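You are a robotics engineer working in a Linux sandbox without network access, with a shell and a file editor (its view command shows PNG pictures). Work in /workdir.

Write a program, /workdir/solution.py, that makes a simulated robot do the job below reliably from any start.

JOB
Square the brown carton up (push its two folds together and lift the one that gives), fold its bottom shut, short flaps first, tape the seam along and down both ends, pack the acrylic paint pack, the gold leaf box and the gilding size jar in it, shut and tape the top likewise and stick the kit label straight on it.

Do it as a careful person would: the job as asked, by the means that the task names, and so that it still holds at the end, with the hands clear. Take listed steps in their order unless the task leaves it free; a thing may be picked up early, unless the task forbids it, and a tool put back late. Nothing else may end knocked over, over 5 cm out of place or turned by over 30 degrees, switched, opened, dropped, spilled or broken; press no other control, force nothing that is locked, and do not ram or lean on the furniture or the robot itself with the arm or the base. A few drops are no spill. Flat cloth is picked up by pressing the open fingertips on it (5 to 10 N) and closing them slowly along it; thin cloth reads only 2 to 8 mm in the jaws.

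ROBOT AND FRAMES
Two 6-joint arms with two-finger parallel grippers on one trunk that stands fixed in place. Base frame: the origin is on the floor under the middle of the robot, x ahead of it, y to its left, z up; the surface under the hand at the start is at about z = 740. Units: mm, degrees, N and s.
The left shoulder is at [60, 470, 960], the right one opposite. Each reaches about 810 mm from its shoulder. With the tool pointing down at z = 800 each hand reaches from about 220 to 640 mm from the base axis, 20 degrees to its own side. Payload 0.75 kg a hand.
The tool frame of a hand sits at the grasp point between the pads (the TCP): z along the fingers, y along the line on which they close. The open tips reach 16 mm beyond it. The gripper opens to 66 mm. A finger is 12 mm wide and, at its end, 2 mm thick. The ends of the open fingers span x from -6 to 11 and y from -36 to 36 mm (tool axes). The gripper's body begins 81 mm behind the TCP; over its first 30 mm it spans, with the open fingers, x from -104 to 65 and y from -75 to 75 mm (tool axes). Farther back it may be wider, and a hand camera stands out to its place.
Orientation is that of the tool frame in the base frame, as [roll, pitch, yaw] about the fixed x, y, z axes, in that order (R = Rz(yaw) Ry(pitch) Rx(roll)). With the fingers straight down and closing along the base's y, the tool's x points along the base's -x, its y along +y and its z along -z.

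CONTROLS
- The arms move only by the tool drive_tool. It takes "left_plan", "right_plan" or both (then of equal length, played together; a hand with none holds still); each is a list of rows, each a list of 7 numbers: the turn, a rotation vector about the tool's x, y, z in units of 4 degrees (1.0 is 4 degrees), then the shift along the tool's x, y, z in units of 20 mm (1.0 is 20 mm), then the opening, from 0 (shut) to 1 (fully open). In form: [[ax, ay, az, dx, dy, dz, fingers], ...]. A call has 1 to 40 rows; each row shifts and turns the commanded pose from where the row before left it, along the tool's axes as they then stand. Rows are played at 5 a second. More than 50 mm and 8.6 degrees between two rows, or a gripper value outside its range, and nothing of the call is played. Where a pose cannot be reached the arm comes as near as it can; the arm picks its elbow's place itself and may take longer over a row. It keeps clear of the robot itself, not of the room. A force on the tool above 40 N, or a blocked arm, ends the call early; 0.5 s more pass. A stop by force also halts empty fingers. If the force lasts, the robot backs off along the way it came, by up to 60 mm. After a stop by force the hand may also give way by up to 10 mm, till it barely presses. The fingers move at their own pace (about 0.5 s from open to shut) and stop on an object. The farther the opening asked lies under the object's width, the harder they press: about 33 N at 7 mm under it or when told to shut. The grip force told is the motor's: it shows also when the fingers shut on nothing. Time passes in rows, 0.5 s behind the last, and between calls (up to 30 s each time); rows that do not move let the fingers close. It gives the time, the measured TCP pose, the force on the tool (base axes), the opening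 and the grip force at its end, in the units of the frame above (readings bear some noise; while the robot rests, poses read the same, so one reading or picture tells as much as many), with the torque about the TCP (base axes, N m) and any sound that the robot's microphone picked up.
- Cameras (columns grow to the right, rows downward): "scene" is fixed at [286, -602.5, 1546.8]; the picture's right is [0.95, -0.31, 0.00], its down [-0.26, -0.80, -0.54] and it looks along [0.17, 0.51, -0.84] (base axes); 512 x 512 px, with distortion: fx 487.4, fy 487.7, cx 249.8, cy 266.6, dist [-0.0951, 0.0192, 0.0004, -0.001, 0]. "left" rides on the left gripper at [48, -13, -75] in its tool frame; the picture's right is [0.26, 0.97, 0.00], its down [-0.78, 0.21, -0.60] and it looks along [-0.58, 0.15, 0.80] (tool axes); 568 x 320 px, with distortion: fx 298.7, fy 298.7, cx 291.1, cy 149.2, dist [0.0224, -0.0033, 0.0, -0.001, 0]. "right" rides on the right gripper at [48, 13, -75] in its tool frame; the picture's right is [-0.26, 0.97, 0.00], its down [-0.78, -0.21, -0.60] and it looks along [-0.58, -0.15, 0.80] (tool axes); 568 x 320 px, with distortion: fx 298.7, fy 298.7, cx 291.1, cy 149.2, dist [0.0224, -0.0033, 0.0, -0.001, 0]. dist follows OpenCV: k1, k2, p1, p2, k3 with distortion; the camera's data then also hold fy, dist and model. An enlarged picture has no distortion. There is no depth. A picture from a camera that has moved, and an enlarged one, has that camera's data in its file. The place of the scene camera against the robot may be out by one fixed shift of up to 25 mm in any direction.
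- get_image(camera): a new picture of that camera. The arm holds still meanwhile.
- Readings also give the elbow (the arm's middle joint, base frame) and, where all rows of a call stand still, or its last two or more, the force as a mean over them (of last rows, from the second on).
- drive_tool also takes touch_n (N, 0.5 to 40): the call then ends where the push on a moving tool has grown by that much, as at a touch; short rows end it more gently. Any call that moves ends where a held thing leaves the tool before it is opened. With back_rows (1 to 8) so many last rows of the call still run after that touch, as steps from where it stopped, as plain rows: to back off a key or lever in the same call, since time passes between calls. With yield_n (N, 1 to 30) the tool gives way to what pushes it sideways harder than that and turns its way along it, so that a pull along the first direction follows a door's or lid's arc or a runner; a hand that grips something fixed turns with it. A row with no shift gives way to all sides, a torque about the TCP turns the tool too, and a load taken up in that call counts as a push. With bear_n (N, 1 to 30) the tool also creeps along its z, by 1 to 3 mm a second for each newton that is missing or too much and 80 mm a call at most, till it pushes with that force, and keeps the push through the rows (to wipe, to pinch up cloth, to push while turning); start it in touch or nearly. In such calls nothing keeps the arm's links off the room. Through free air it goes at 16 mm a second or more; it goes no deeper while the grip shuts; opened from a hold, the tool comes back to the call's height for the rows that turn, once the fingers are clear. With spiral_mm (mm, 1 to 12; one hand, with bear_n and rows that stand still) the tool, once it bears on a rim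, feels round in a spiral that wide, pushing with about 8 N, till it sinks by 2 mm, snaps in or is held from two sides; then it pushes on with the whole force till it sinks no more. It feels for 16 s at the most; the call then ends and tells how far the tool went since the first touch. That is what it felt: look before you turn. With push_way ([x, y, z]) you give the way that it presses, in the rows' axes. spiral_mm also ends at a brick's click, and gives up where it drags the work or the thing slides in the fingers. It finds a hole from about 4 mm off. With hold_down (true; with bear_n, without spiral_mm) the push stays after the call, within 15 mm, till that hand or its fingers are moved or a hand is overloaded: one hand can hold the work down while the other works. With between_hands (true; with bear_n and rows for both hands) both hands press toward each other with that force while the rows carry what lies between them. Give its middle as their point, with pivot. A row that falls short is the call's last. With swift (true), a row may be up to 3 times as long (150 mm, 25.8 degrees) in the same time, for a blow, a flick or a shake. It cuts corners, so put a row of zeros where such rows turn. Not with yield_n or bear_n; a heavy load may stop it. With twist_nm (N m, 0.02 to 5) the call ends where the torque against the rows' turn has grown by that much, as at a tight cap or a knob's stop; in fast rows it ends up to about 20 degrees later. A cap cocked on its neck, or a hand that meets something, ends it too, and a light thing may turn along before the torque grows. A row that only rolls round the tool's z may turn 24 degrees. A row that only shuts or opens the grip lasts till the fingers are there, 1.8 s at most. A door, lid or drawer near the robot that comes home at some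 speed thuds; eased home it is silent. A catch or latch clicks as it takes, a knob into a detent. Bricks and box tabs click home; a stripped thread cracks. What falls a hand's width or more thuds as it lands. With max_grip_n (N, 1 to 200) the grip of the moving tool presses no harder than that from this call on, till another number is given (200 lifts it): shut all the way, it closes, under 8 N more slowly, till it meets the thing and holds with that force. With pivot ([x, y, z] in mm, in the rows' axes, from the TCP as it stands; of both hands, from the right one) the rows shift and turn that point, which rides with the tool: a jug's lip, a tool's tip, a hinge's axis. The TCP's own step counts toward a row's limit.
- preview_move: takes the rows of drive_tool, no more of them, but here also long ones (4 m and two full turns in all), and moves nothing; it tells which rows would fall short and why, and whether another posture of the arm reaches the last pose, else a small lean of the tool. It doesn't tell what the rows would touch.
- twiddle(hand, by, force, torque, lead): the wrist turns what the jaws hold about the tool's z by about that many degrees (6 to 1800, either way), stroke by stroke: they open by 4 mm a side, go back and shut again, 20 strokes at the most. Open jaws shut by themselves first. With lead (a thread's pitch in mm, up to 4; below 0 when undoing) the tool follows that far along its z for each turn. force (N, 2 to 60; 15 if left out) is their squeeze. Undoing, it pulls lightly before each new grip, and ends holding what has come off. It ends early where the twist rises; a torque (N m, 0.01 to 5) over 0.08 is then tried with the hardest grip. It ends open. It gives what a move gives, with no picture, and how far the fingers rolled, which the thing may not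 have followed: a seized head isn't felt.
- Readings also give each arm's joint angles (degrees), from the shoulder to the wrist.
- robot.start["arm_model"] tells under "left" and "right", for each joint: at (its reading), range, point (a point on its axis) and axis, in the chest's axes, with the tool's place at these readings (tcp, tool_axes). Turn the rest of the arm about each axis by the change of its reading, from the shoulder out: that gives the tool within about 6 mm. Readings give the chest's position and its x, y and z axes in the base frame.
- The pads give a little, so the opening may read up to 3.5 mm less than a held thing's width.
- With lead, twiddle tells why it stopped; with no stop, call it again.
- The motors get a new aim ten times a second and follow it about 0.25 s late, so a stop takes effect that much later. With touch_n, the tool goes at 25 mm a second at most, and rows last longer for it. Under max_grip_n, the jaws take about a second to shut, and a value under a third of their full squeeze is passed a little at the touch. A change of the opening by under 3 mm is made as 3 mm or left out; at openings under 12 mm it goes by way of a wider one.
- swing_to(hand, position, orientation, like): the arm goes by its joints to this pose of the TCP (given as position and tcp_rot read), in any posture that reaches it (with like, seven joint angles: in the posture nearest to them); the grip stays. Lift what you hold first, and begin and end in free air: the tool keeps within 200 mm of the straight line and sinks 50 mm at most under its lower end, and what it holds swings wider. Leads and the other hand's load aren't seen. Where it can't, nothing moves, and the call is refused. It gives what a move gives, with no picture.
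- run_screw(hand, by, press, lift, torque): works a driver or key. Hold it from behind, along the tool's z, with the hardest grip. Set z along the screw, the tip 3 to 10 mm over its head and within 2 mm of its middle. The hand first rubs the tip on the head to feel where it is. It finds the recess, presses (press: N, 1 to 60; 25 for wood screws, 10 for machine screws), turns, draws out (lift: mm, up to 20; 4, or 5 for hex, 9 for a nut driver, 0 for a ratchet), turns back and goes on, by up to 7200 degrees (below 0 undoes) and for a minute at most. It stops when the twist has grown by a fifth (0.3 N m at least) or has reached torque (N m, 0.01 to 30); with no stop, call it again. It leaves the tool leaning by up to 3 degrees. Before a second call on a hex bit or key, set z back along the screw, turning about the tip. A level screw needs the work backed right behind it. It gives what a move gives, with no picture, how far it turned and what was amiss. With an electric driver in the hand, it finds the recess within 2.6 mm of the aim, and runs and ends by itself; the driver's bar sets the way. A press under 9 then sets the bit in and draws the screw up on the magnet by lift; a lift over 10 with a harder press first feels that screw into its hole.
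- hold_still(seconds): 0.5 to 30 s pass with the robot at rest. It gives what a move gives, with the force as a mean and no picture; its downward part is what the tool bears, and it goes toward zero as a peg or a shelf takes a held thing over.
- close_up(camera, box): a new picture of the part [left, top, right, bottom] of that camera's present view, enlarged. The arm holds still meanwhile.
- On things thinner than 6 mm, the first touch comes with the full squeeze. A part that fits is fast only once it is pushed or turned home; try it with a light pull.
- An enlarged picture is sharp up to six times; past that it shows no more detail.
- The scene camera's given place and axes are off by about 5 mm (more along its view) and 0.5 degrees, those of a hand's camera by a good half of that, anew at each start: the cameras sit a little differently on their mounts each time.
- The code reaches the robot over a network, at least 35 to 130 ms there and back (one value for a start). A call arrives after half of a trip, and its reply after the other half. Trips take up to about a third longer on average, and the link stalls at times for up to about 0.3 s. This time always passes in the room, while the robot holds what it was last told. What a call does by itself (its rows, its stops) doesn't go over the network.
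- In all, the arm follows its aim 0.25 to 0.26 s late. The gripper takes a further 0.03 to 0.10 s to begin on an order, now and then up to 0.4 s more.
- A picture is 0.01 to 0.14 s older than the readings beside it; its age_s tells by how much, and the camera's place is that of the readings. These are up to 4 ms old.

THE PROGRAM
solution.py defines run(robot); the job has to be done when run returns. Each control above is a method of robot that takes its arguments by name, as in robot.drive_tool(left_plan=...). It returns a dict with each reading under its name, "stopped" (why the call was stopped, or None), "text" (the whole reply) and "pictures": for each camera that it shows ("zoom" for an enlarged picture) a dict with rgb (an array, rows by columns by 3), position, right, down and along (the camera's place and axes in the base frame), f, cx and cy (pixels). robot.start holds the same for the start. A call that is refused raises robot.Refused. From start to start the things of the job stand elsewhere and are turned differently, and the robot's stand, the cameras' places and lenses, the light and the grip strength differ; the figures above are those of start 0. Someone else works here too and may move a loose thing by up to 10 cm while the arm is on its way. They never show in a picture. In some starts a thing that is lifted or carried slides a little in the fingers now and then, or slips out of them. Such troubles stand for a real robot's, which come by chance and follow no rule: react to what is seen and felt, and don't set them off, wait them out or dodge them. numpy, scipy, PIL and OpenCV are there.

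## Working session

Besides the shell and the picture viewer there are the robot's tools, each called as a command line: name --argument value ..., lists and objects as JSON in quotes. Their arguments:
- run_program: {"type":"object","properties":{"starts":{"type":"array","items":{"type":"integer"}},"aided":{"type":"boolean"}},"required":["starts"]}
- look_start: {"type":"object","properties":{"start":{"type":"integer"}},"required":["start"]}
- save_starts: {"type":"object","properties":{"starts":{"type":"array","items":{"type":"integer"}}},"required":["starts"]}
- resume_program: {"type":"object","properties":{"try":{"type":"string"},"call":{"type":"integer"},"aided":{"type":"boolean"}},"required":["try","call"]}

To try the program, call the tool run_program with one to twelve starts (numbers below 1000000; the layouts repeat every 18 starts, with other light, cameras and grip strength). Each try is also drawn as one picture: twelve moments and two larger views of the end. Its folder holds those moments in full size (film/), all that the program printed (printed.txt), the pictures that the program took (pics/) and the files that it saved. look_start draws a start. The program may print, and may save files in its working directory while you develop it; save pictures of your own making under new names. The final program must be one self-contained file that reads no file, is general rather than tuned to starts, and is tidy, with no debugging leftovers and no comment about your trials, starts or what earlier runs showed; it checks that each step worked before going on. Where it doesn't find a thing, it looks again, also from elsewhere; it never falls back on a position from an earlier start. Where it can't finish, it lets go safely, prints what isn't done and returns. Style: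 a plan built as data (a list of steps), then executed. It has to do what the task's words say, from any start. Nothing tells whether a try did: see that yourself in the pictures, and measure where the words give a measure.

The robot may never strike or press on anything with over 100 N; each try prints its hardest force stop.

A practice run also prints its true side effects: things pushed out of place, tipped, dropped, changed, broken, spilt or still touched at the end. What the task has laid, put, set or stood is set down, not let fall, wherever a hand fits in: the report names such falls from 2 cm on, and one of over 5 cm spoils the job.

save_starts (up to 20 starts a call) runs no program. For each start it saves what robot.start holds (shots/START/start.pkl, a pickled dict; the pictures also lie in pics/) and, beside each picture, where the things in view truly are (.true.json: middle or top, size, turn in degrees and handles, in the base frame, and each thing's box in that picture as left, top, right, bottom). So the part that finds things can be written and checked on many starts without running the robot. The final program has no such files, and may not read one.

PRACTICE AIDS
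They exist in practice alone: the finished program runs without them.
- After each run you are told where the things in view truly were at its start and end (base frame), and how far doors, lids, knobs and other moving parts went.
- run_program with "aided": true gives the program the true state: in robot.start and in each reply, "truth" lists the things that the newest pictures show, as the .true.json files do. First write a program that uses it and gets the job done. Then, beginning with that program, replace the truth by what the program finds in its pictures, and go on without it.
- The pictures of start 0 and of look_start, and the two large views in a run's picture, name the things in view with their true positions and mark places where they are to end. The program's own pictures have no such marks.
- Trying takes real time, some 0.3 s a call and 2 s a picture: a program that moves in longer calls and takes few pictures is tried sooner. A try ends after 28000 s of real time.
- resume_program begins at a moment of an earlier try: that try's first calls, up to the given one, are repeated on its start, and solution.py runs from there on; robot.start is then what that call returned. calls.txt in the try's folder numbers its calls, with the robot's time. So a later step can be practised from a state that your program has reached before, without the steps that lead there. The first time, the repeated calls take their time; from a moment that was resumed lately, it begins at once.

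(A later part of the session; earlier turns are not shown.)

```bash
cd /workdir; sed -n 561,1127p src/s5_steps.py
```

```text
    def legs(end, dip):
        first = min(carton.flaps[0, LEFT if end > 0 else RIGHT], 0)

        def key(angle, radius, force=0, out=0, up=0, rows=1):
            flap = carton.pose @ shift(end * LENGTH / 2, 15, SHORT_HINGE) @ rot_y(-end * angle)
            done = np.clip((angle - 30) / 80, 0, 1)
            pose = carton.pose @ rot_x(-5 * done) @ aim(90 + 90 * end, dip + (64 - dip) * done, 90 * end)
            pose[:3, 3] = place(flap, (end * (5.5 + out), 0, radius)) + up * Z
            return Key(pose, 0, -end * force * flap[:3, 0], rows=rows)

        return {"near": [key(first, 60, out=25 - first, up=40), key(first, 60, out=22)],
                "fold": [key(*point, rows=3) for point in ((first, 60), (first / 2, 60), *way)],
                "leave": [key(angle, radius, out=3, rows=2) for angle, radius, _ in way[:3:-1]]
                + [key(45, 60, out=70)]}

    room = work_room(job.scene)
    return Move(tuple(best_track(arm, (legs(arm.side, dip) for dip in (40, 50, 58)), room)
                      for arm in job.rig.arms))


def fold_short_flaps(job):
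    carton = job.scene.carton
    move = job.reach(carton, lambda: short_flap_move(job, carton), "fold the short flaps")
    job.play("fold", *move.tracks)
    job.scene.carton = carton.with_flaps((LEFT, RIGHT), SHORT_REST)
    job.rig.wait(20)
    job.play("leave", *move.tracks)


def top_of(carton):
    return carton.pose @ shift(z=LONG_HINGE)


# How steeply a hand takes a flap, and which way up. A steep hand on the near flap would bar the far one.
FLAP_STYLES = list(itertools.product((28, 45, 60), (180, 0)))
NEAR_STYLES = list(itertools.product((28, 20, 33), (0, 180)))


def flap_grip(pose, side, angle, pitch, roll):
    """The hand on a long flap's side edge: on the near flap from the left (side 1) or on the far
    one from the right (side -1)."""
    return (pose @ shift(0, side * WIDTH / 2, LONG_HINGE) @ rot_x(side * angle)
            @ shift(side * 84, side * CARD / 2, 52) @ aim(90 + 90 * side, pitch, roll))


def long_flap_legs(carton, side, last, pitch, roll, from_above):
    first = carton.flaps[0, NEAR if side > 0 else FAR]

    def key(angle, grip, out=0, up=0, **how):
        return Key(shift(z=up) @ flap_grip(carton.pose, side, angle, pitch, roll) @ back(out), grip, **how)

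    return {"near": [key(first, .5, *((0, off - 5) if from_above else (off, 0))) for off in (55, 40)],
            "in": [key(first, .5, pace=10)],
            "shut": [key(first, 0), key(first, 0, rows=5)],
            "fold": [key(angle, 0) for angle in np.linspace(first, last, 18)[1:]],
            "leave": [key(last, .22, rows=3), key(last, .22, 55)]}


def closing_move(job, carton):
    """Tracks to hold the short flaps, fold the near and the far flap and cover both."""
    top, room = top_of(carton), work_room(job.scene)

    def holding(up, press=0, dip=90, **how):
        return Key(top @ shift(0, -25, up) @ aim(-90, dip), 1, -press * Z, **how)

    def covering(across, up, press=0, grip=1, rows=4):
        return Key(top @ shift(62, across, up) @ aim(168, 48), grip, -press * Z, rows=rows)

    above = holding(100, dip=72)
    hold = {"near": [above, holding(35)], "press": [holding(-9, 2, pace=8)],
            "leave": [holding(35, pace=15), above]}
    cover = {"near": [covering(10, 100), covering(10, 75, rows=1)],
             "catch": [covering(10, 52), covering(10, 38, 1), covering(8, 27, 2, .94)],
             "press": [covering(6, 12, 5, .84), covering(5, 6, 12, .78), covering(5, 9, 24, .78, 5)]}
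    near, far = (first_fair(Track(arm, long_flap_legs(carton, arm.side, last, *style, from_above), room)
                            for style in styles for from_above in (False, True))
                 for arm, last, styles in ((job.left, 76, NEAR_STYLES), (job.right, 66, FLAP_STYLES)))
    return Move((Track(job.right, hold, room), near, far, Track(job.left, cover, room)))


def check_pinch(*arms):
    require(all(1 < arm.width < 6 for arm in arms), "the jaws have missed a flap")


def fold_long_flaps(job):
    """The left hand stays on the flaps, which would spring open without it."""
    scene = job.scene

    def fold(track, wall, angle):
        job.play("in", track)
        job.play("shut", track, max_grip_n=HARDEST)
        check_pinch(track.arm)
        job.play("fold", track)
        scene.carton = scene.carton.with_flaps([wall], angle)

    def plan():
        """Long flaps that lean in already keep the short ones down."""
        tracks = closing_move(job, scene.carton).tracks
        return Move(tracks[1:] if scene.carton.flaps[0, [NEAR, FAR]].max() > 25 else tracks)

    def anew(index):
        """Folding shifts the carton, so each further track is planned after a glance."""
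        job.eyes.update(scene.carton)
        track = feasible(closing_move(job, scene.carton).tracks[index], "fold the long flaps", AT_A_PINCH)
        job.approach(track)
        return track

    *holds, near, _, _ = job.reach(scene.carton, plan, "fold the long flaps").tracks
    job.holds_flaps = True
    for hold in holds:
        job.play("press", hold)
    fold(near, NEAR, 76)
    scene.carton = scene.carton.with_flaps((LEFT, RIGHT), 88)
    for hold in holds:
        job.play("leave", hold)
    far = anew(2)
    fold(far, FAR, 66)
    job.play("leave", near)
    scene.carton = scene.carton.with_flaps([NEAR], SPRUNG)
    cover = anew(3)
    job.play("catch", cover)
    job.play("leave", far)
    job.play("press", cover)
    scene.carton = scene.carton.with_flaps(range(4), 90)


def cover_flaps(job):
    """Set the left hand on flaps that are shut."""
    cover = feasible(closing_move(job, job.scene.carton).tracks[-1], "hold the flaps down")
    job.approach(cover)
    job.play("catch", cover)
    job.play("press", cover)


SPREAD, SPREAD_REST = -70.0, -32.0


def spread_move(job, carton, walls):
    """The hands push two opposite flaps outward from within, one against the other."""
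    angles = np.linspace(0, SPREAD, 8)

    def legs(side, wall, dip, roll):
        def key(angle, force=0, off=0, up=0, **how):
            flap = carton.with_flaps([wall], angle).boxes()[3 * wall + 1].pose
            pose = carton.pose @ aim(90 + 90 * side, dip, roll)
            pose[:3, 3] = place(flap, (0, CARD / 2 + 6 + off, 15)) + up * Z
            return Key(pose, 0, -force * flap[:3, 1], **how)

        clear = 14 + FLAP * sin(max(0, carton.flaps[0, wall]))
        return {"near": [key(0, off=clear, up=70), key(0, off=clear)],
                "spread": [key(angle, min(7, -angle / 7), rows=3) for angle in angles],
                "leave": [key(angle, off=3, rows=2) for angle in angles[:2:-1]]
                + [key(angles[3], off=12, up=70)]}

    room = work_room(job.scene)
    styles = ((62, 0), (62, 180)) if NEAR in walls else ((78, 90), (78, -90))
    return Move(tuple(best_track(arm, (legs(arm.side, wall, *style) for style in styles), room)
                      for arm, wall in zip(job.rig.arms, walls)),
                tuple(carton.with_flaps(walls, angle) for angle in angles[::2])).heeding(room)


def spread_flaps(job, walls):
    carton = job.scene.carton
    move = job.reach(carton, lambda: spread_move(job, carton, walls), "spread the flaps")
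    job.play("spread", *move.tracks)
    job.scene.carton = carton.with_flaps(walls, SPREAD_REST)
    job.rig.wait(5)
    job.play("leave", *move.tracks)


# ---------------------------------------------------------------------------- taping

# Angles between fingers and handle: for taping, and once the gun has sagged against the palm.
GUN_DIPS, SAGGED_DIP = (45.0, 50.0, 55.0), 33.0
TAB = 36.0      # how far down each end the roller goes


def gun_grip(dip):
    """The hand in the gun's frame. The pads' middle is on the handle's axis, or else the gun
    would swivel whenever it yields in the jaws."""
    return shift(-40, -18, 0) @ aim(0, dip, 180) @ shift(z=PADS)


def gun_grasp(arm, dip):
    sagged, gun = invert(gun_grip(SAGGED_DIP)), invert(gun_grip(dip))
    load = Load(np.vstack([place_balls(each, GUN_BALLS) for each in (sagged, gun)]),
                GUN_WEIGHT, place(gun, (5, -10, 0)), place(gun, ROLLER))
    return Grasp(arm, gun_grip(dip), 21.8, .55, HARDEST, load)


def stroke_legs(carton, dip, bite):
    """The gun's nose is laid against the near wall, which undoes any sag. The roller then goes up
    the right end, along the seam and down the left end, and the gun tips forward to cut the tape.

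    The gun yields in the jaws, so the roller is aimed `bite` deep into the ends; at the left end,
    the yielding takes it lower and nearer than it is aimed.
    """
    top, corner = top_of(carton) @ shift(z=CARD / 2), LENGTH / 2 + CARD
    side, grip, sag = corner + ROLLER_RADIUS, gun_grip(dip), 3.2 * (dip - SAGGED_DIP)

    def key(along, up, slant, push=0, press=0, across=0, aside=0, **how):
        gun = top @ shift(along, across, up) @ rot_y(-slant) @ rot_x(-90) @ shift(*-ROLLER)
        return Key(gun @ grip, 0, top[:3, :3] @ (push, -aside, -press), **how)

    def seating(off, up=-20, along=-80, **how):
        return key(along, up, -85, across=WIDTH / 2 + CARD + GUN_HEIGHT + ROLLER[2] + off, **how)

    def left_end(slant, push=5, away=-bite):
        blade = (rot_y(-slant) @ rot_x(-90))[0, :3] @ (BLADE - ROLLER)
        up = np.interp(slant, (-155, -120), (18, 10)) - TAB
        return key(corner + max(ROLLER_RADIUS, -blade) + away, up, slant, -push, across=-6, pace=3)

    rising = bite + 5 - side
    return {
        "near": [seating(sag + 20, 30), seating(sag + 12)],
        "seat": [seating(0, aside=1, pace=6), seating(0, aside=1, rows=3)],
        "round": [seating(20), seating(20, along=-side - 35), key(-side - 35, -30, -85, across=40),
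                  key(-side - 20, -TAB, -85)],
        "start": [key(-side, -TAB, -85, pace=6), key(rising, -TAB, -85, 8, rows=6),
                  key(rising, -6, -90, 8, pace=4)]
        + [key(along - corner, up, -90, push, press, rows=2) for along, up, push, press in (
            (0, 8, 3, 0), (1, 15, 2, 0), (3, 21, 1, 0), (11, 20, 0, 0), (16, 14, 0, 8))]
        + [key(-50, ROLLER_RADIUS, -89, 1, 8, pace=6), key(0, ROLLER_RADIUS, -94, 0, 8, pace=8)],
        "finish": [key(30, ROLLER_RADIUS, -95, 2, 8, pace=8)]
        + [key(*point, pace=4) for point in (
            (corner - 4, ROLLER_RADIUS, -130, 2, 5), (corner + 8, 11, -136, 2, 4), (side + 6, 2, -142, 1, 2),
            (side + 4, -6, -146, 0, 2), (side - bite, -10, -155, -5, 2, -6))]
        + [left_end(slant) for slant in range(-155, -117, 3)],
        "leave": [left_end(-118, 0, 40)._replace(pace=8), key(side + 45, 20, -115)]}


def stroke_move(job, carton):
    scene = job.scene

    def option(dip):
        grasp = gun_grasp(job.right, dip)
        load = replace(grasp.load, balls=place_balls(invert(grasp.pose), GUN_BALLS))
        return Move((Track(job.right, stroke_legs(carton, dip, 7 + 3 * (job.retries % 2)),
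                           scene.room(scene.carton, scene.gun, *scene.items), load=load),), grasp=grasp), dip

    return best_of(map(option, GUN_DIPS), lambda pair: min(2 * pair[0].spare, AMPLE))


def steadying_track(job, carton):
    """The left hand holds the carton down, off to the side where the gun will pass."""
    def legs(toward, dip):
        def key(up, press=0, **how):
            return Key(top_of(carton) @ shift(60, -58, up) @ aim(toward, dip), 0, -press * Z, **how)

        return {"near": [key(40), key(30)], "press": [key(9), key(9, 26, rows=5)],
                "leave": [key(9, rows=3), key(40)]}

    return first_fair(Track(job.left, legs(*style), work_room(job.scene))
                      for style in ((122, 37), (130, 37), (138, 39), (140, 46)))


def sealing_move(job, carton):
    """All that it takes to shut and tape the carton where it stands, to rate the place."""
    tracks = closing_move(job, carton).tracks + short_flap_move(job, carton).tracks
    if Move(tracks).spare > 0:
        turned = carton.pose @ rot_z(-5)
        tracks += (steadying_track(job, carton.at(turned)),
                   *stroke_move(job, carton.at(shift(5, 15) @ turned))[0].tracks)
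    return Move(tracks, (carton,)).heeding(work_room(job.scene))


def tape_shows(job, arm):
    """Whether tape shows along the arm's half of the seam and down its end of the carton."""
    top, end = top_of(job.scene.carton), arm.side * (LENGTH / 2 + CARD)
    stations = [(end, -12), (end, -30)] + [(arm.side * along, CARD / 2) for along in (10, 50, 90)]
    points = place(top, [(x, y + dy, z) for x, z in stations for y in (0, -52, 52)
                         for dy in (-5, 0, 5)]).reshape(-1, 3, 3, 3)
    found = np.zeros(len(stations), bool)
    for picture in job.eyes.inspect(arm, place(top, (end, 0, -15)), top[:3, :3] @ (arm.side, 0, .7)):
        warmth = picture.warmth(points).mean(-1)
        found |= warmth[:, 0] > np.fmax(warmth[:, 1], warmth[:, 2]) + .12
        if found.all():
            return True
    return False


def take_gun(job, most):
    """Pick up the gun with at most that angle between fingers and handle."""
    gun = job.scene.gun

    def option(dip):
        grasp = gun_grasp(job.right, dip)
        handle = shift(*origin(grasp.pose))
        askew = (gun.pose @ handle @ rot_z(turn) @ invert(handle) for turn in (0, 6, -6, 12, -12))
        return Move((pick_track(grasp, askew, job.scene.room(gun), 100),), grasp=grasp)

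    move = job.reach(gun, lambda: best_of(map(option, (most, 44, 41))), "take the tape gun", hands=1)
    job.pick_up(gun, move.grasp, move.tracks[0])


def tape_seam(job):
    scene, arm = job.scene, job.right
    if job.left.is_free:
        cover_flaps(job)
        job.eyes.update(scene.carton)
    move, dip = stroke_move(job, scene.carton)
    stroke, grip = feasible(move, "tape the seam").tracks[0], move.grasp.pose
    planned_for = scene.carton.pose

    def corrected(end):
        """The stroke, moved by as much as the gun has slid in the jaws and that end of the carton has shifted."""
        job.check_hold()
        job.eyes.update(scene.carton)
        roller = place(job.eyes.in_hand(scene.gun, arm, grip).thing.pose, ROLLER)
        slide = roller - place(arm.pose @ invert(grip), ROLLER)
        require(np.linalg.norm(slide) < 40, "the tape gun sits askew in the jaws")
        spot = end * LENGTH / 2 * X
        return stroke.shifted(place(scene.carton.pose, spot) - place(planned_for, spot) - slide)

    take_gun(job, dip)
    job.approach(stroke)
    job.check_hold()
    job.play("seat", stroke)
    job.play("round", stroke)
    job.rig.settle(arm)
    job.play("start", corrected(-1))
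    job.holds_flaps = False
    job.draw_back(job.left)
    steady = feasible(steadying_track(job, scene.carton), "hold the carton", AT_A_PINCH)
    job.approach(steady)
    job.play("press", steady)
    finish = corrected(1)
    job.play("finish", finish)
    job.play("leave", finish)
    job.put_back()
    job.play("leave", steady)


def return_gun(job):
    """A gun that has slipped out of the hand is taken back to its place."""
    if job.scene.gun.name in job.homes:
        take_gun(job, GUN_DIPS[-1])
        job.put_back()


def tow_to_sealing(job):
    """While spread flaps bar the carton's ends, it is drawn along by its long flaps."""
    carton, mover = job.scene.carton, lift_move
    if carton.flaps[0, [LEFT, RIGHT]].min() < -12:
        carton, mover = carton.with_flaps((NEAR, FAR), -8), tow_move
    relocate(job, mover, [carton.moved_to(*p) for p in sealing_places(job.scene)], sealing_move,
             "shut and tape the carton")


# ---------------------------------------------------------------------------- the items

ITEM_GRIP, ITEM_BITE = 10.0, 14.0       # squeeze, and how far the fingertips reach down the sides
SNUG = 6.0      # how much nearer to other things than a hand an item may come


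def item_grasps(arm, item, turns=(0,), tilts=(0, 14, -14, 26, -26)):
    """Ways to hold the item with the jaws across its width."""
    points = item.box(np.eye(4)).dots(28)
    room_along = (item.size[0] - item.size[1]) / 3
    for tilt, turn, along in itertools.product(tilts, turns, sorted({0, room_along, -room_along}, key=abs)):
        grip = shift(along, 0, item.size[2] - ITEM_BITE) @ aim(turn, 90 - tilt)
        held = place(invert(grip), points)
        yield Grasp(arm, grip, item.size[1] - 1, 1.0, ITEM_GRIP, Load(as_balls(held, -SNUG), 1.0, held.mean(0)))


def item_pick(item, grasp, room):
    """The best way to the item. A round one may be taken from any side; any one may be taken a
    little askew, as it rocks into line with the jaws."""
    turns, held = (0, 180) if item.turns else range(0, 360, 30), shift(*origin(grasp.pose))
    poses = (item.pose @ rot_z(turn) @ held @ rot_x(lean) @ invert(held) for lean in (0, 8, -8) for turn in turns)
    return pick_track(grasp, poses, room)


def move_item(job, item, plan, what):
    """Pick the item up and set it down, as the two tracks of the plan have it; returns its pose."""
    move = job.reach(item, plan, what, hands=1)
    job.pick_up(item, move.grasp, move.tracks[0])
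    return job.set_down(move.tracks[1])


def free_poses(scene, item, moves):
    """Poses on the left of the table in which the item is easy to take and out of the moves' way."""
    obstacles = scene.room(item).boxes
    for y, x, turn in itertools.product(np.arange(scene.left_edge - 38, 100, -25),
                                        np.arange(scene.near_edge + 40, 580, 25), (0, 180, 90, 270)):
        pose = shift(x, y, TABLE) @ rot_z(turn)
        foot = as_balls(item.box(pose).dots(20))
        if (foot[:, 0].min() > scene.near_edge + 12 and foot[:, 1].max() < scene.left_edge - 10
                and gaps(foot, obstacles) > 30 and not any(move.touches(item.at(pose)) for move in moves)):
            yield pose


def aside_move(job, item, moves):
    def option(grasp):
        move = Move((item_pick(item, grasp, job.scene.room(item)),), grasp=grasp)
        if move.spare <= 0:
            return move
        put = best_of(put_track(grasp, pose, job.scene.room(item)) for pose in free_poses(job.scene, item, moves))
        return move._replace(tracks=move.tracks + (put,)) if put else move._replace(limit=0)

    return best_of(map(option, item_grasps(job.left, item, tilts=(0, 14, -14, 26, -26, 40, -40))), patience=3)


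def set_aside(job, items, moves):
    """Move one of the items to a free spot."""
    item = best_of(items, lambda each: aside_move(job, each, moves).spare)
    pose = move_item(job, item, lambda: aside_move(job, item, moves), f"set the {item.name} aside")
    item.pose = shift(*pose[:2, 3], TABLE) @ rot_z(heading(pose))
    job.eyes.find(item)


def slot_puts(job, carton, item, slots):
    """Grasps, and tracks that set the item down in one of the slots, leaning away from the end wall."""
    packed = job.scene.packed_boxes(carton)
    above_floor = [panel for i, panel in enumerate(carton.boxes()) if i % 3 < 2]
    room = Room(job.scene.boxes(carton, item) + above_floor + packed)
    slots = [slot for slot in slots if gaps(as_balls(item.box(carton.pose @ slot).dots(20)), packed) > 0]
    for lean, grasp, slot in itertools.product((9, 14), item_grasps(job.left, item, (0, 180)), slots):
        edge = math.copysign(item.size[1] / 2, slot[0, 3])
        leaning = slot @ shift(y=edge) @ rot_x(-math.copysign(lean, edge)) @ shift(y=-edge)
        yield grasp, put_track(grasp, carton.pose @ leaning, room, clear=140)


def stowing_move(job, carton, item):
    """The best way to take the item and set it into the carton."""
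    room = Room(job.scene.boxes(carton, item) + carton.boxes())

    def option(grasp, put):
        return Move((item_pick(item, grasp, room), put) if put.spare > 0 else (put,), grasp=grasp)

    return best_of(itertools.starmap(option, slot_puts(job, carton, item, item.slots)))


def packing_move(job, carton):
    """All that it takes to spread the flaps and reach every slot, to rate the place."""
    moves = [spread_move(job, carton, walls) for walls in ((NEAR, FAR), (LEFT, RIGHT))]
    spread = carton.with_flaps(range(4), SPREAD_REST)
    move = Move(sum((m.tracks for m in moves), ()), (carton.with_flaps(range(4), SPREAD),),
                min(m.limit for m in moves), cramps=lambda item: stowing_move(job, spread, item).spare < 1)
    for item in job.scene.loose_items():
        if move.spare > 0:
            put = best_of((track for _, track in slot_puts(job, spread, item, item.slots[-1:])), patience=0)
            move = move._replace(limit=min(move.limit, AMPLE if put.spare > 2 else put.spare - 1))
    return move


def pack_item(job, index):
    item, carton = job.scene.items[index], job.scene.carton
    if item.pose is None:
        job.eyes.discover([item])
        item.slot = None
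    job.eyes.rest(job.right, origin(carton.pose))
    if stowing_move(job, carton, item).spare <= 0:
        set_aside(job, [item], [])
    item.settle_in(carton, move_item(job, item, lambda: stowing_move(job, carton, item), f"pack the {item.name}"))


def item_shows(job, item):
    """Whether the item's top, and not the carton's floor, shows in its slot."""
    top = job.scene.carton.pose @ item.slot @ shift(z=item.size[2])
    shares = np.linspace(-.25, .25, 5)
    points = place(top, [(x, y, 0) for x in shares * item.size[0] for y in shares * item.size[1]])
    return any((picture.shares("card", points[None]) < .5).mean() > .3
               for picture in job.eyes.inspect(job.left, origin(top), Z))


# ---------------------------------------------------------------------------- the label

LABEL_BITE, LABEL_ACROSS = 14.0, 31.0


def peeling_legs(feeder, pinch):
    def key(ahead, up, grip=0, dip=22, **how):
        return Key(feeder @ shift(LABEL_EDGE + LABEL_BITE + ahead, 0, FEEDER_HEIGHT + up)
                   @ rot_y(dip) @ pinch, grip, **how)

    return {"near": [key(-60, 60, .45), key(-35, 8, .45)], "in": [key(0, 3, .45, pace=8)],
            "shut": [key(0, 5), key(0, 5, rows=5)],
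            "peel": [key(6, 16, dip=34, pace=4), key(18, 40, dip=45, pace=4),
                     key(36, 78, dip=45, pace=4), key(36, 130, dip=45, pace=8)]}


def laying_legs(spot, pinch):
    """The label's far end touches first; the hand then comes down in an arc about that end."""
    free = LABEL_LENGTH - LABEL_BITE - 2

    def key(angle, grip=0, out=0, up=0, **how):
        tip = shift(LABEL_LENGTH / 2 - free * cos(angle) - out, 0, free * sin(angle) + up)
        return Key(spot @ tip @ rot_y(28) @ pinch, grip, **how)

    return {"near": [key(41, up=50), key(41, up=18)],
            "lay": [key(41, pace=3)] + [key(angle, rows=2) for angle in range(35, 4, -5)],
            "leave": [key(5, .2, up=6, rows=4), key(5, .2, 22, 6, pace=3), key(5, .2, 60, 40)]}


def dabbing_legs(spot, dip):
    def dab(along):
        def key(up, press=0, **how):
            return Key(spot @ shift(along, 0, up) @ aim(180, dip), .6, -press * Z, **how)

        return [key(25), key(5, pace=8), key(5, 12, rows=4), key(5, rows=2), key(25), key(60)]

    first = dab(42)
    return {"near": [first[5], first[0]], "press": first[1:3],
            "dab": first[3:5] + [key for along in (14, -14, -42) for key in dab(along)[:5]]
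            + dab(-42)[5:]}


def label_spot(carton):
    return top_of(carton) @ shift(0, LABEL_ACROSS, CARD / 2) @ rot_z(180)


def label_move(job, carton):
    scene, spot = job.scene, label_spot(carton)
    room, by_feeder = work_room(scene), Room(scene.boxes(carton, scene.feeder) + carton.boxes())
    sheet = np.array([(x, y, 0) for x in (0, 50, 100) for y in (-38, 38)], float)
    dab = best_track(job.right, (dabbing_legs(spot, dip) for dip in (58, 50, 68)), room)

    def option(pinch):
        return Move((Track(job.left, peeling_legs(scene.feeder.pose, pinch), by_feeder),
                     Track(job.left, laying_legs(spot, pinch), room,
                           load=Load(as_balls(place(invert(pinch), sheet), 10))), dab), (carton,))

    return best_of(option(aim(skew, 0, roll)) for skew in (0, -15, 15, -30, -45, -60) for roll in (90, -90))


def make_room_for_label(job):
    scene = job.scene
    job.eyes.find(scene.feeder)
    if label_move(job, scene.carton).spare < 2:
        places = itertools.product((-170, -200, -130, -230), (0, -30, 30), (126, 115))
        relocate(job, lift_move, [scene.carton.moved_to(max(370, scene.near_edge + 100) + x, y, toward)
                                  for y, x, toward in places], label_move, "get at the label")


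def label_skew(job):
    """By how many degrees the label on the carton is turned; None if there is none."""
    label = Thing("kit label", [LABEL], pose=label_spot(job.scene.carton))
    for picture in job.eyes.inspect(job.left, origin(label.pose), Z):
        result = fit([picture], lambda values: label.varied(values).boxes(), label.spread,
                     (30, 20, 12, 7, 4, 3), BACKDROP)
        if result.sure:
            return result.values[2]


def stick_label(job):
    require(not job.retries or label_skew(job) is None, "the label is on, but askew")
    peel, lay, dab = job.reach(
        job.scene.feeder, lambda: label_move(job, job.scene.carton), "stick the label on", hands=1).tracks
    job.play("in", peel)
    job.play("shut", peel, max_grip_n=HARDEST)
    job.play("peel", peel)
    job.left.load = lay.load
    job.approach(lay)
    job.play("lay", lay)
    job.left.load = Load()
    job.approach(dab)
    job.play("press", dab)
    job.play("leave", lay)
    job.play("dab", dab)


def clear_hands(job):
    for arm in job.rig.arms:
        job.eyes.rest(arm, origin(job.scene.carton.pose))
```

```bash
cd /workdir; cat src/s3_world.py src/s4_2eyes.py
```

```text
# ---------------------------------------------------------------------------- the things

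TABLE = 740.0
LENGTH, WIDTH, CARD, FLAP = 210.0, 150.0, 3.5, 76.0
LONG_HINGE, SHORT_HINGE = 50.5, 47.0            # from the carton's middle
LONG_FLAP, SHORT_FLAP = 204.0, 142.0
FAR, LEFT, NEAR, RIGHT = range(4)               # the walls of a carton that stands
FLAT, AJAR = 2.0, 7.0                           # angles between the walls of the carton
SPRUNG = 45.0                                   # to which a folded long flap springs back

ROBOT_BOXES = [box_between((-260, -640, 700), (195, 640, 835))] + [
    box_between((-20, y - 80, 835), (140, y + 80, 990)) for y in (-470, 470)]
# Till the table has been looked over: anything low in front, anything tall at the back.
UNSEEN = [box_between((200, -800, 0), (900, 600, 860)), box_between((620, -800, 0), (900, 600, 1100))]

# The label sticks out of the feeder toward its -x.
LABEL_LENGTH, LABEL_WIDTH, LABEL_EDGE, FEEDER_HEIGHT = 114.0, 76.0, -83.0, 75.0
LABEL = Box(shift(), vec(LABEL_LENGTH / 2, LABEL_WIDTH / 2, .2), "white")
FEEDER = [LABEL.moved(shift(LABEL_EDGE + LABEL_LENGTH / 2, 0, FEEDER_HEIGHT)),
          box_between((-59, -60, 0), (59, 60, FEEDER_HEIGHT - .5))]

LEAFLET = [box_between((0, -210, 0), (2, 210, 297), "white").moved(rot_y(27.5)),
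           box_between((10, -210, 0), (193, 210, 5))]

# The tape gun's frame: x from the handle to the roller, z along the roll's axle.
GUN_HEIGHT, GUN_WEIGHT = 29.0, 4.0
ROLL, ROLLER, BLADE = vec(36.5, 10, 0), vec(141, -50, 1), vec(129.5, -23.5, 1)
ROLLER_RADIUS = 12.5
GUN = [drum(ROLL, 36, 52, "red"), drum(ROLL, 52, 49, "orange"),
       box_between((-151, -27.5, -16), (-25, -8, 16), "red"), box_between((80, -63, -29), (154, -15, 29))]
GUN_BALLS = np.array(
    [(*(ROLL + 28 * vec(cos(a), sin(a), 0)), 31) for a in range(0, 360, 45)]
    + [(x, -18, 0, 20) for x in range(-138, -20, 28)]
    + [(x, y, z, 14) for x, y in ((141, -50), (122, -32), (100, -35)) for z in (-15, 15)], float)


@dataclass
class Thing:
    """A rigid thing. It has no pose till it is found, nor while it is held or packed."""
    name: str
    shape: list
    grain: float = 9.0          # steps in which to search for it
    turns: float = 180.0        # how far from its usual heading it can look different
    height: float = 0.0         # of its frame over the table
    pose: np.ndarray = None

    @property
    def spread(self):
        return vec(15, 15, 10 if self.turns else 0)

    def boxes(self):
        return [] if self.pose is None else [box.moved(self.pose) for box in self.shape]

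    def at(self, pose):
        return replace(self, pose=pose)

    def varied(self, values):
        return self.at(shift(*values[:2]) @ self.pose @ rot_z(values[2]))

    def rivals(self):
        """Other shapes that the thing may have where it is."""
        return []

    def postures(self):
        """The ways in which it may rest on the table."""
        return [self if self.pose is not None else self.at(shift(z=TABLE + self.height))]


@dataclass
class Item(Thing):
    """A thing to pack; its frame is at the middle of its foot, x along its length."""
    across: float = 0.0         # how far from the carton's seam it goes, toward the near wall
    slot: np.ndarray = None     # its pose in the carton, once it is packed

    @classmethod
    def sized(cls, name, size, colour, across, is_round=False):
        box = Box(shift(z=size[2] / 2), vec(*size) / 2, colour, is_round)
        return cls(name, [box], turns=0 if is_round else 90, across=across)

    @property
    def size(self):
        return 2 * self.shape[0].half

    @property
    def slots(self):
        """Its poses in the left and the right half of the carton."""
        return [shift(along, self.across, CARD / 2 - SHORT_HINGE) @ rot_z(90) for along in (41, -41)]

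    def settle_in(self, carton, pose):
        """Count the item as packed, in the slot that is nearest to that pose."""
        spot = origin(invert(carton.pose) @ pose)
        self.pose, self.slot = None, min(self.slots, key=lambda slot: np.linalg.norm(origin(slot) - spot))

    def box(self, pose=None):
        return self.shape[0].moved(self.pose if pose is None else pose)


@dataclass
class Carton:
    """The pose is at the carton's middle, x along the long walls and z along the folds.

    flaps[0] are the flaps at the +z end and flaps[1] the others, each angle counted inward from
    its wall's plane. Of a carton that stands, z points up and x to the left; of one that lies,
    y points up.
    """
    pose: np.ndarray
    shear: float = 90.0
    flaps: np.ndarray = field(default_factory=lambda: np.zeros((2, 4)))
    name, grain, turns = "carton", 14.0, 45.0

    @classmethod
    def lying(cls, base, shear):
        """On a long wall whose middle is at `base` on the table, +z toward the base's -x."""
        across = vec(cos(shear), sin(shear), 0) * WIDTH / 2
        return cls(base @ shift(z=CARD) @ rot_z(-90) @ rot_x(90) @ shift(*across), shear)

    @property
    def base(self):
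        return self.pose @ invert(Carton.lying(np.eye(4), self.shear).pose)

    @property
    def stands(self):
        return abs(self.pose[2, 2]) > .7

    @property
    def stands_on_bottom(self):
        return self.stands and self.flaps[1].min() > 60

    def is_under(self, point):
        return (np.abs(place(invert(self.pose), point)[:2]) < (LENGTH / 2, WIDTH / 2)).all()

    @property
    def spread(self):
        """How far a look may correct the place, the heading, the shear and each flap."""
        if self.shear < AJAR:
            return np.r_[15, 15, 8, np.zeros(9)]
        loose = (self.flaps < 60) * (vec(12, 1.5) if self.stands else vec(4, 4))[:, None]
        return np.r_[15, 15, 8, 4, loose.ravel()]

    def at(self, pose):
        return replace(self, pose=pose)

    def varied(self, values):
        shear = self.shear + values[3]
        if self.stands:
            pose = shift(*values[:2]) @ self.pose @ rot_z(values[2])
        else:
            pose = Carton.lying(shift(*values[:2]) @ self.base @ rot_z(values[2]), shear).pose
        return Carton(pose, shear, self.flaps + values[4:].reshape(2, 4))

    def rivals(self):
        if not self.stands:
            return [Carton.lying(self.base, shear) for shear in (FLAT, *range(12, 125, 13))
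                    if abs(shear - self.shear) > 6 and self.flaps.max() < 45]
        free = [[NEAR], [FAR], [NEAR, FAR]] + [[LEFT], [RIGHT]] * bool(self.flaps[0, [NEAR, FAR]].max() < 30)
        return [self.with_flaps(walls, angle) for walls in free for angle in (-30, 5, SPRUNG, 90)
                if np.abs(angle - self.flaps[0, walls]).min() > 20]

    def postures(self):
        tipped, spot = self.tipped(), origin(self.pose)[:2]
        turned = [tipped, tipped.tipped().tipped()] if self.shear > 60 else []
        return ([self] + ([] if self.stands else self.rivals()[:8:2])
                + [each.moved_to(*spot, heading(self.pose)).upright() for each in turned])

    def moved_to(self, x, y, toward):
        """The carton on the table at that place, its left end pointing toward that azimuth."""
        height = WIDTH / 2 + CARD
        if self.stands:
            height = LONG_HINGE + (CARD / 2 if self.upright().flaps[1].min() > 45 else FLAP)
        turned = rot_z(wrap(toward - heading(self.pose), 180))[:3, :3] @ self.pose[:3, :3]
        pose = shift(x, y, TABLE + height)
        pose[:3, :3] = turned
        return self.at(pose)

    def tipped(self):
        return self.at(self.pose @ rot_x(math.copysign(90, self.pose[1, 0])))

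    def with_flaps(self, walls, angle):
        flaps = self.flaps.copy()
        flaps[0, list(walls)] = angle
        return replace(self, flaps=flaps)

    def sprung(self):
        return self.with_flaps((NEAR, FAR), np.minimum(self.flaps[0, [NEAR, FAR]], SPRUNG))

    def upright(self):
        """The same carton; if it stands, described with z upward and x to the left."""
        carton = self
        if not carton.stands:
            return carton
        if carton.pose[2, 2] < 0:
            carton = Carton(carton.pose @ rot_x(180), 180 - carton.shear,
                            carton.flaps[::-1, [NEAR, LEFT, FAR, RIGHT]])
        if abs(wrap(heading(carton.pose) - 105)) > 90:
            carton = Carton(carton.pose @ rot_z(180), carton.shear, np.roll(carton.flaps, 2, 1))
        return carton

    def boxes(self):
        """For each wall: the wall, its flap at +z and its flap at -z."""
        along, across = X * LENGTH / 2, vec(cos(self.shear), sin(self.shear), 0) * WIDTH / 2
        sides = ((-across, 0), (along, self.shear), (across, 180), (-along, self.shear + 180))
        panels = []
        for wall, (middle, direction) in enumerate(sides):
            width, hinge, flap = ((WIDTH, SHORT_HINGE, SHORT_FLAP) if wall % 2
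                                  else (LENGTH, LONG_HINGE, LONG_FLAP))
            plane = self.pose @ shift(*middle) @ rot_z(direction) @ shift(y=-CARD / 2)
            panels.append(Box(plane, vec(width / 2, CARD / 2, hinge), "card"))
            for end, angle in zip((1, -1), self.flaps[:, wall]):
                pose = plane @ shift(z=end * hinge) @ rot_x(-end * angle) @ shift(z=end * FLAP / 2)
                panels.append(Box(pose, vec(flap, CARD, FLAP) / 2, "card"))
        return panels


class Room:
    """What the arms must keep off. Outside of routes, fingers and loads may reach the table.

    Loose boxes can be moved out of the way, so coming near them only leaves less to spare.
    """

    def __init__(self, boxes, loose=()):
        self.boxes, self.loose = ROBOT_BOXES + boxes, loose

    def loose_gaps(self, balls):
        return np.maximum(gaps(balls, self.loose), IN_THE_WAY) - 5

    def gaps(self, balls, strict=False):
        low = balls[..., FIRST_FOREARM_BALL:None if strict else FIRST_FINGER_BALL, :]
        balls = balls[..., FIRST_FOREARM_BALL:, :]
        return np.min([gaps(balls, self.boxes), self.loose_gaps(balls),
                       (low[..., 2] - low[..., 3]).min(-1) - TABLE], 0)


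class Scene:
    """Where the things are believed to be."""

    def __init__(self):
        self.carton = None
        self.items = [Item.sized("acrylic paint pack", (110, 52, 28), "green", 0),
                      Item.sized("gold leaf box", (85, 50, 32), "glossy", 28),
                      Item.sized("gilding size jar", (48, 48, 41), "pale", -45, is_round=True)]
        self.gun = Thing("tape gun", GUN, turns=80, height=GUN_HEIGHT)
        self.feeder = Thing("label feeder", FEEDER, turns=60)
        self.leaflet = Thing("leaflet", LEAFLET, grain=20, turns=20)
        self.unseen = UNSEEN
        self.near_edge, self.left_edge = 200.0, 500.0       # of the table

    @property
    def table(self):
        return box_between((self.near_edge, self.left_edge - 1300, TABLE - 20),
                           (self.near_edge + 700, self.left_edge, TABLE), "table")

    def things(self):
        return [thing for thing in (self.carton, self.gun, self.feeder, self.leaflet, *self.items)
                if thing is not None and thing.pose is not None]

    def loose_items(self):
        return [item for item in self.items if item.pose is not None]

    def packed_boxes(self, carton):
        return [item.box(carton.pose @ item.slot) for item in self.items if item.slot is not None]

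    def boxes(self, *but):
        left_out = [thing.name for thing in but]
        return [box for thing in self.things() if thing.name not in left_out for box in thing.boxes()]

    def room(self, *but):
        return Room(self.unseen + self.boxes(*but))


# ---------------------------------------------------------------------------- looking

TABLE_LOW, TABLE_HIGH = vec(220, -720), vec(900, 480)       # where things may lie
LOOKOUTS = (((400, 80), (420, 280), (460, -470), (600, -200)),
            ((540, 180), (320, 200), (350, -600), (400, -250)),
            ((420, -60), (540, 380), (560, -580), (620, -20)))
LOOKS = np.array([aim(toward, dip, roll) for toward in range(0, 360, 30)
                  for dip in (42, 56, 70, 84) for roll in range(0, 360, 45)])
RESTS = [vec(inward, lean, elbow, 0, 75, 0) for inward in (10, -25, -60, -85)
         for lean, elbow in ((-35, 125), (-15, 95), (-50, 150))]
JOINT_ERROR, HAND_CAMERA_ERROR, SCENE_CAMERA_ERROR = (
    vec(1, 1, 1, 2.5, 2.5, 2.5), vec(2, 2, 3, .3, .3, .3), vec(14, 14, 14, .5, .5, .5))
SLIGHT = 400.0      # area by which a shape may disagree with the pictures
SLIPPAGE = vec(8, 2, 8, 4, 10, 4)       # how far a thing may shift and turn about the pads' middle


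def extent(thing):
    """The middle of the thing, and how far it reaches from there."""
    corners = np.vstack([box.dots(1e3) for box in thing.boxes()])
    middle = (corners.min(0) + corners.max(0)) / 2
    return middle, np.linalg.norm(corners - middle, axis=1).max()


def offset_between(first, second):
    """How far apart two estimates of a thing are, at the most."""
    corners = np.vstack([box.dots(1e3) for box in first.boxes()])
    return np.linalg.norm(place(second.pose @ invert(first.pose), corners) - corners, axis=1).max()


class Sighting(NamedTuple):
    thing: object
    fit: Fit

    def tell(self, thing):
        """If the sighting is sure, let the thing be as it was seen."""
        if self.fit.sure:
            vars(thing).update(vars(self.thing))
        return self.fit.sure


def best_sighting(sightings):
    return max(sightings, key=lambda sighting: sighting.fit.score, default=None)


class Eyes:
    """Finds the things with the cameras, moving the arms to see or to let see."""

    def __init__(self, rig, scene):
        self.rig, self.scene = rig, scene
        shots = rig.robot.start["pictures"]
        self.fixed = Camera("scene", None, shots["scene"])
        self.hands = {arm: Camera(arm.name, arm, shots[arm.name]) for arm in rig.arms}
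        self.wide = Picture(self.fixed, shots["scene"], self.body())

    def body(self):
        return np.vstack([arm.body(Load()) for arm in self.rig.arms])

    def snap(self, camera):
        shot = self.rig.call("get_image", camera=camera.name)["pictures"][camera.name]
        return Picture(camera, shot, self.body())

    def zoom(self, point, radius):
        """The fixed camera's picture of what lies round the point."""
        local = place(invert(self.wide.pose), point)
        limit = len(self.wide.shown)
        half = np.clip(self.wide.lens[0, 0] * radius / local[2], limit / 10, limit / 2)
        spot = self.wide.pixels(local).clip(half, limit - half)
        reply = self.rig.call("close_up", camera="scene", box=np.r_[spot - half, spot + half].round().tolist())
        return Picture(self.fixed, reply["pictures"]["zoom"], self.body())

    def glance(self, point, radius):
        """Pictures from those cameras that see the point as the arms stand."""
        def sees(arm):
            local = place(invert(arm.pose @ self.hands[arm].mount), point)
            return local[2] < 550 and np.hypot(*local[:2]) < .7 * local[2] + radius

        return [self.zoom(point, radius + 100)] + [
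            self.snap(camera) for arm, camera in self.hands.items() if sees(arm)]

    def viewpoints(self, arm, point, distances):
        """Joint angles, clear of everything, with which the hand's camera looks at the point."""
        poses = np.vstack([shift(*point) @ LOOKS @ back(distance) for distance in distances])
        joints = arm.solve(poses @ invert(self.hands[arm].mount))[0]
        joints = joints[((joints > JOINT_LOW + 10) & (joints < JOINT_HIGH - 10)).all(1)
                        & (joints[:, 2] > 30) & (np.abs(joints[:, 3]) < 100) & (joints[:, 4] > 20)]
        return self.clear(arm, joints)

    def clear(self, arm, joints):
        balls = arm.balls(joints, 1.0)
        return joints[(self.scene.room().gaps(balls, strict=True) > 35)
                      & (ball_gaps(balls, self.rig.other(arm).body()) > 50)]

    def take_place(self, arm, choices, point, radius):
        """Go to the nearest of the joint angles that leave the fixed camera its view."""
        eye = origin(self.wide.pose)
        rays = point + radius * np.vstack([NOWHERE, np.eye(3), -np.eye(3)[:2]]) - eye
        balls = arm.balls(choices, 1.0)
        aside = np.linalg.norm(np.cross(balls[..., None, :3] - eye, unit(rays)), axis=-1)
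        blocked = (aside < balls[..., 3:] + 10).any(1).mean(1)
        costs = sweep(choices - arm.joints) + 1200 * blocked
        for joints in choices[np.argsort(costs)[:4]]:
            with suppress(NoWay):
                return self.rig.travel(arm, joints, self.scene.room(), 1.0)
        raise NoWay(f"the {arm.name} arm cannot get to a place to look from")

    def rest(self, arm, point, radius=150):
        self.take_place(arm, self.clear(arm, np.array(RESTS)), point, radius)

    def face(self, arm, point, radius):
        """A picture of what lies round the point from that hand; none if it cannot get there."""
        choices = self.viewpoints(arm, point, np.maximum(vec(1.7, 2.2, 2.7) * radius, 250))
        if not len(choices):
            self.rest(arm, point, radius)
            return []
        self.take_place(arm, choices, point, radius)
        return [self.snap(self.hands[arm])]

    def inspect(self, arm, point, outward):
        """Close pictures of the point from several places, all as nearly `outward` of it as can be."""
        choices = self.viewpoints(arm, point, (220, 270, 330))
        eyes = origin(arm.hand(choices) @ self.hands[arm].mount)
        ranked = choices[np.argsort(-unit(eyes - point) @ outward)]
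        for group in np.array_split(ranked[:30], 3):
            with suppress(NoWay):
                self.take_place(arm, group, point, 0)
                yield self.snap(self.hands[arm])

    def watchers(self, y):
        """The free arms that can look at that part of the table."""
        return [arm for arm in self.rig.arms if arm.is_free and arm.side * y > -300]

    def views(self, point, radius):
        pictures = [picture for arm in self.watchers(point[1]) for picture in self.face(arm, point, radius)]
        return pictures + [self.zoom(point, radius + 100)]

    def surroundings(self, thing):
        return [self.scene.table] + ROBOT_BOXES + self.scene.boxes(thing)

    def refine(self, thing, pictures):
        result = fit(pictures, lambda values: thing.varied(values).boxes(), thing.spread,
                     (16, 9, 5, 3), self.surroundings(thing))
        return Sighting(thing.varied(result.values), result)

    def locate(self, thing, pictures, low=TABLE_LOW, high=TABLE_HIGH):
        """Matches for the thing between two corners on the table."""
        others = self.scene.boxes(thing)
        motions = search(pictures, thing.boxes(), self.surroundings(thing), low, high,
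                         thing.turns, thing.grain)
        sightings = [self.refine(thing.at(motion @ thing.pose), pictures) for motion in motions]
        return [sighting for sighting in sightings
                if gaps(as_balls(origin(sighting.thing.boxes()[0].pose)[None]), others) > 14]

    def near_by(self, thing, pictures):
        """The best match for the thing in the shape it is believed to have."""
        spot, best = origin(thing.boxes()[0].pose)[:2], self.refine(thing, pictures)
        if best.fit.share < .8:
            best = best_sighting([best] + self.locate(thing, pictures, spot - 150, spot + 150))
        return best if best.fit.share > .88 else self.refine(best.thing, pictures)

    def reshape(self, best, pictures):
        """Try other shapes for as long as they account for more of what the pictures show."""
        middle, radius = extent(best.thing)
        seen = Silhouette(pictures, middle, radius + 90, *self.surroundings(best.thing))

        def misfit(thing):
            return seen.misfit(thing.boxes())

        while best.thing.rivals() and misfit(best.thing) > SLIGHT:
            rival = max((self.refine(shape, pictures) for shape in sorted(best.thing.rivals(), key=misfit)[:10]),
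                        key=lambda sighting: sighting.fit.share - misfit(sighting.thing) / 5e3)
            if misfit(rival.thing) > .8 * misfit(best.thing) - SLIGHT / 2:
                break
            best = rival
        return best

    def sight(self, postures, pictures):
        """The best match for a thing in the first of the postures or, while that is poor, in the others."""
        sightings = []
        for guess in postures:
            sighting = self.near_by(guess, pictures)
            if not sightings or sighting.fit.share > SURE:
                sightings.append(self.reshape(sighting, pictures))
            if best_sighting(sightings).fit.share > PLAIN:
                break
        return best_sighting(sightings)

    def find(self, thing):
        """Bring what is believed about the thing up to date."""
        middle, radius = extent(thing)
        pictures = self.glance(middle, radius)
        sighting = self.sight([thing], pictures)
        if not sighting.fit.plain:
            guess = sighting.thing if sighting.fit.sure else thing
            sighting = self.sight(guess.postures(), self.views(*extent(guess)))
        if not sighting.tell(thing):
            self.discover([thing])

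    def update(self, thing):
        """Correct what is believed about the thing by what shows as the arms stand."""
        self.near_by(thing, self.glance(*extent(thing))).tell(thing)

    def in_hand(self, thing, arm, grip):
        """The thing's pose as the cameras show it in the hand, which took it with the pose `grip`."""
        def held(values):
            return thing.at(arm.pose @ back(PADS) @ nudge(values) @ invert(grip @ back(PADS)))

        result = fit(self.glance(*extent(held(np.zeros(6)))), lambda values: held(values).boxes(),
                     SLIPPAGE, (25, 16, 9, 5, 3, 3), BACKDROP)
        return Sighting(held(result.values), result)

    def confirm(self, thing, tolerance, leniency):
        """Whether the thing is where it is believed to be, by what shows as the arms stand."""
        sighting = self.refine(thing, self.glance(*extent(thing)))
        near = offset_between(thing, sighting.thing) < tolerance + leniency + sighting.fit.doubt
        sighting.tell(thing)
        return sighting.fit.shown < 12 or (near and sighting.fit.share > SURE - .09 * leniency)

    def discover(self, things, pictures=()):
        """Search the whole table for the things, from ever more places."""
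        missing, pictures = list(things), list(pictures)
        for spots in LOOKOUTS:
            for x, y in spots:
                arm = self.rig.left if y > -100 else self.rig.right
                if arm.is_free:
                    pictures += self.face(arm, vec(x, y, TABLE), 160)
            pictures.append(self.snap(self.fixed))
            for thing in list(missing):
                best = best_sighting(sighting for posture in thing.postures()
                                     for sighting in self.locate(posture, pictures))
                if best and self.sight([best.thing], pictures).tell(thing):
                    missing = [other for other in missing if other is not thing]
            if not missing:
                return pictures
        raise Trouble("cannot find the " + " and the ".join(thing.name for thing in missing))

    def measure_table(self, pictures):
        xs, ys = np.arange(150, 900, 5.0), np.arange(-900, 650, 5.0)
        grid = np.stack(np.meshgrid(xs, ys, [TABLE], indexing="ij"), -1)[:, :, 0]
        shows = np.any([picture.shares("table", grid) > .6 for picture in pictures], 0)
        self.scene.near_edge = xs[shows.sum(1) > 40].min()
        self.scene.left_edge = ys[shows.sum(0) > 20].max()

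    def calibration_views(self, arm, point, count=10):
        """Pictures of what lies at the point from postures that differ much."""
        self.rest(self.rig.other(arm), point)
        choices, chosen = self.viewpoints(arm, point, (300, 350, 400, 470)), [arm.joints]
        for _ in range(min(count, len(choices))):
            apart = np.linalg.norm((choices[:, None] - chosen) * vec(2, 2, 1.5, 1, 1, .6), axis=-1)
            chosen.append(choices[apart.min(1).argmax()])
        chosen, pictures = chosen[1:], []
        while chosen:
            joints = chosen.pop(np.argmin(sweep(np.array(chosen) - arm.joints)))
            with suppress(NoWay):
                self.rig.travel(arm, joints, self.scene.room(), 1.0)
                pictures.append(self.snap(self.hands[arm]))
        return pictures

    def calibrate(self, carton, pictures):
        """Find the errors of joints and cameras with which all pictures show one flat carton."""
        def sketch(values):
            rows = values[12:].reshape(5, 6).copy()
            self.fixed.error = rows[0]
            for i, (arm, camera) in enumerate(self.hands.items()):
                arm.offsets, camera.error = rows[1 + i], rows[3 + i]
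            return carton.varied(values[:12]).boxes()

        spread = np.r_[2 * carton.spread, SCENE_CAMERA_ERROR, JOINT_ERROR, JOINT_ERROR,
                       HAND_CAMERA_ERROR, HAND_CAMERA_ERROR]
        result = fit(pictures, sketch, spread, (55, 40, 25, 14, 8, 5, 3, 3), self.surroundings(carton))
        sketch(result.values)
        for arm in self.rig.arms:
            arm.start_afresh()
        return Sighting(carton.varied(result.values[:12]), result)

    def spot_flat_carton(self):
        """Roughly where the flat carton lies; the cameras need not agree yet."""
        guess = Carton.lying(shift(z=TABLE), FLAT)
        for x, y in ((430, -130), (450, -280), (450, 20)):
            pictures = self.views(vec(x, y, TABLE), 190)
            best = best_sighting(s for picture in pictures for s in self.locate(guess, [picture]))
            if best and best.fit.sure:
                return best.thing
        raise Trouble("cannot find the flat carton")

    def survey(self):
        """Calibrate arms and cameras on the flat carton, then find everything else."""
        scene, arms = self.scene, self.rig.arms
        for arm in arms:
            self.rig.swing(arm, arm.joints)
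        carton = self.spot_flat_carton()
        middle = origin(carton.pose)
        pictures = [picture for arm in arms for picture in self.calibration_views(arm, middle)]
        self.rest(self.rig.right, middle)
        pictures.append(self.zoom(middle, 230))
        sighting = self.calibrate(carton, pictures)
        require(sighting.fit.share > .8, "the pictures of the flat carton do not agree")
        scene.carton = sighting.thing
        paint, box, jar = scene.items
        things = [scene.feeder, scene.gun, scene.leaflet, paint, jar, box]
        self.measure_table(pictures + self.discover(things, pictures[::3]))
        scene.unseen = []
```

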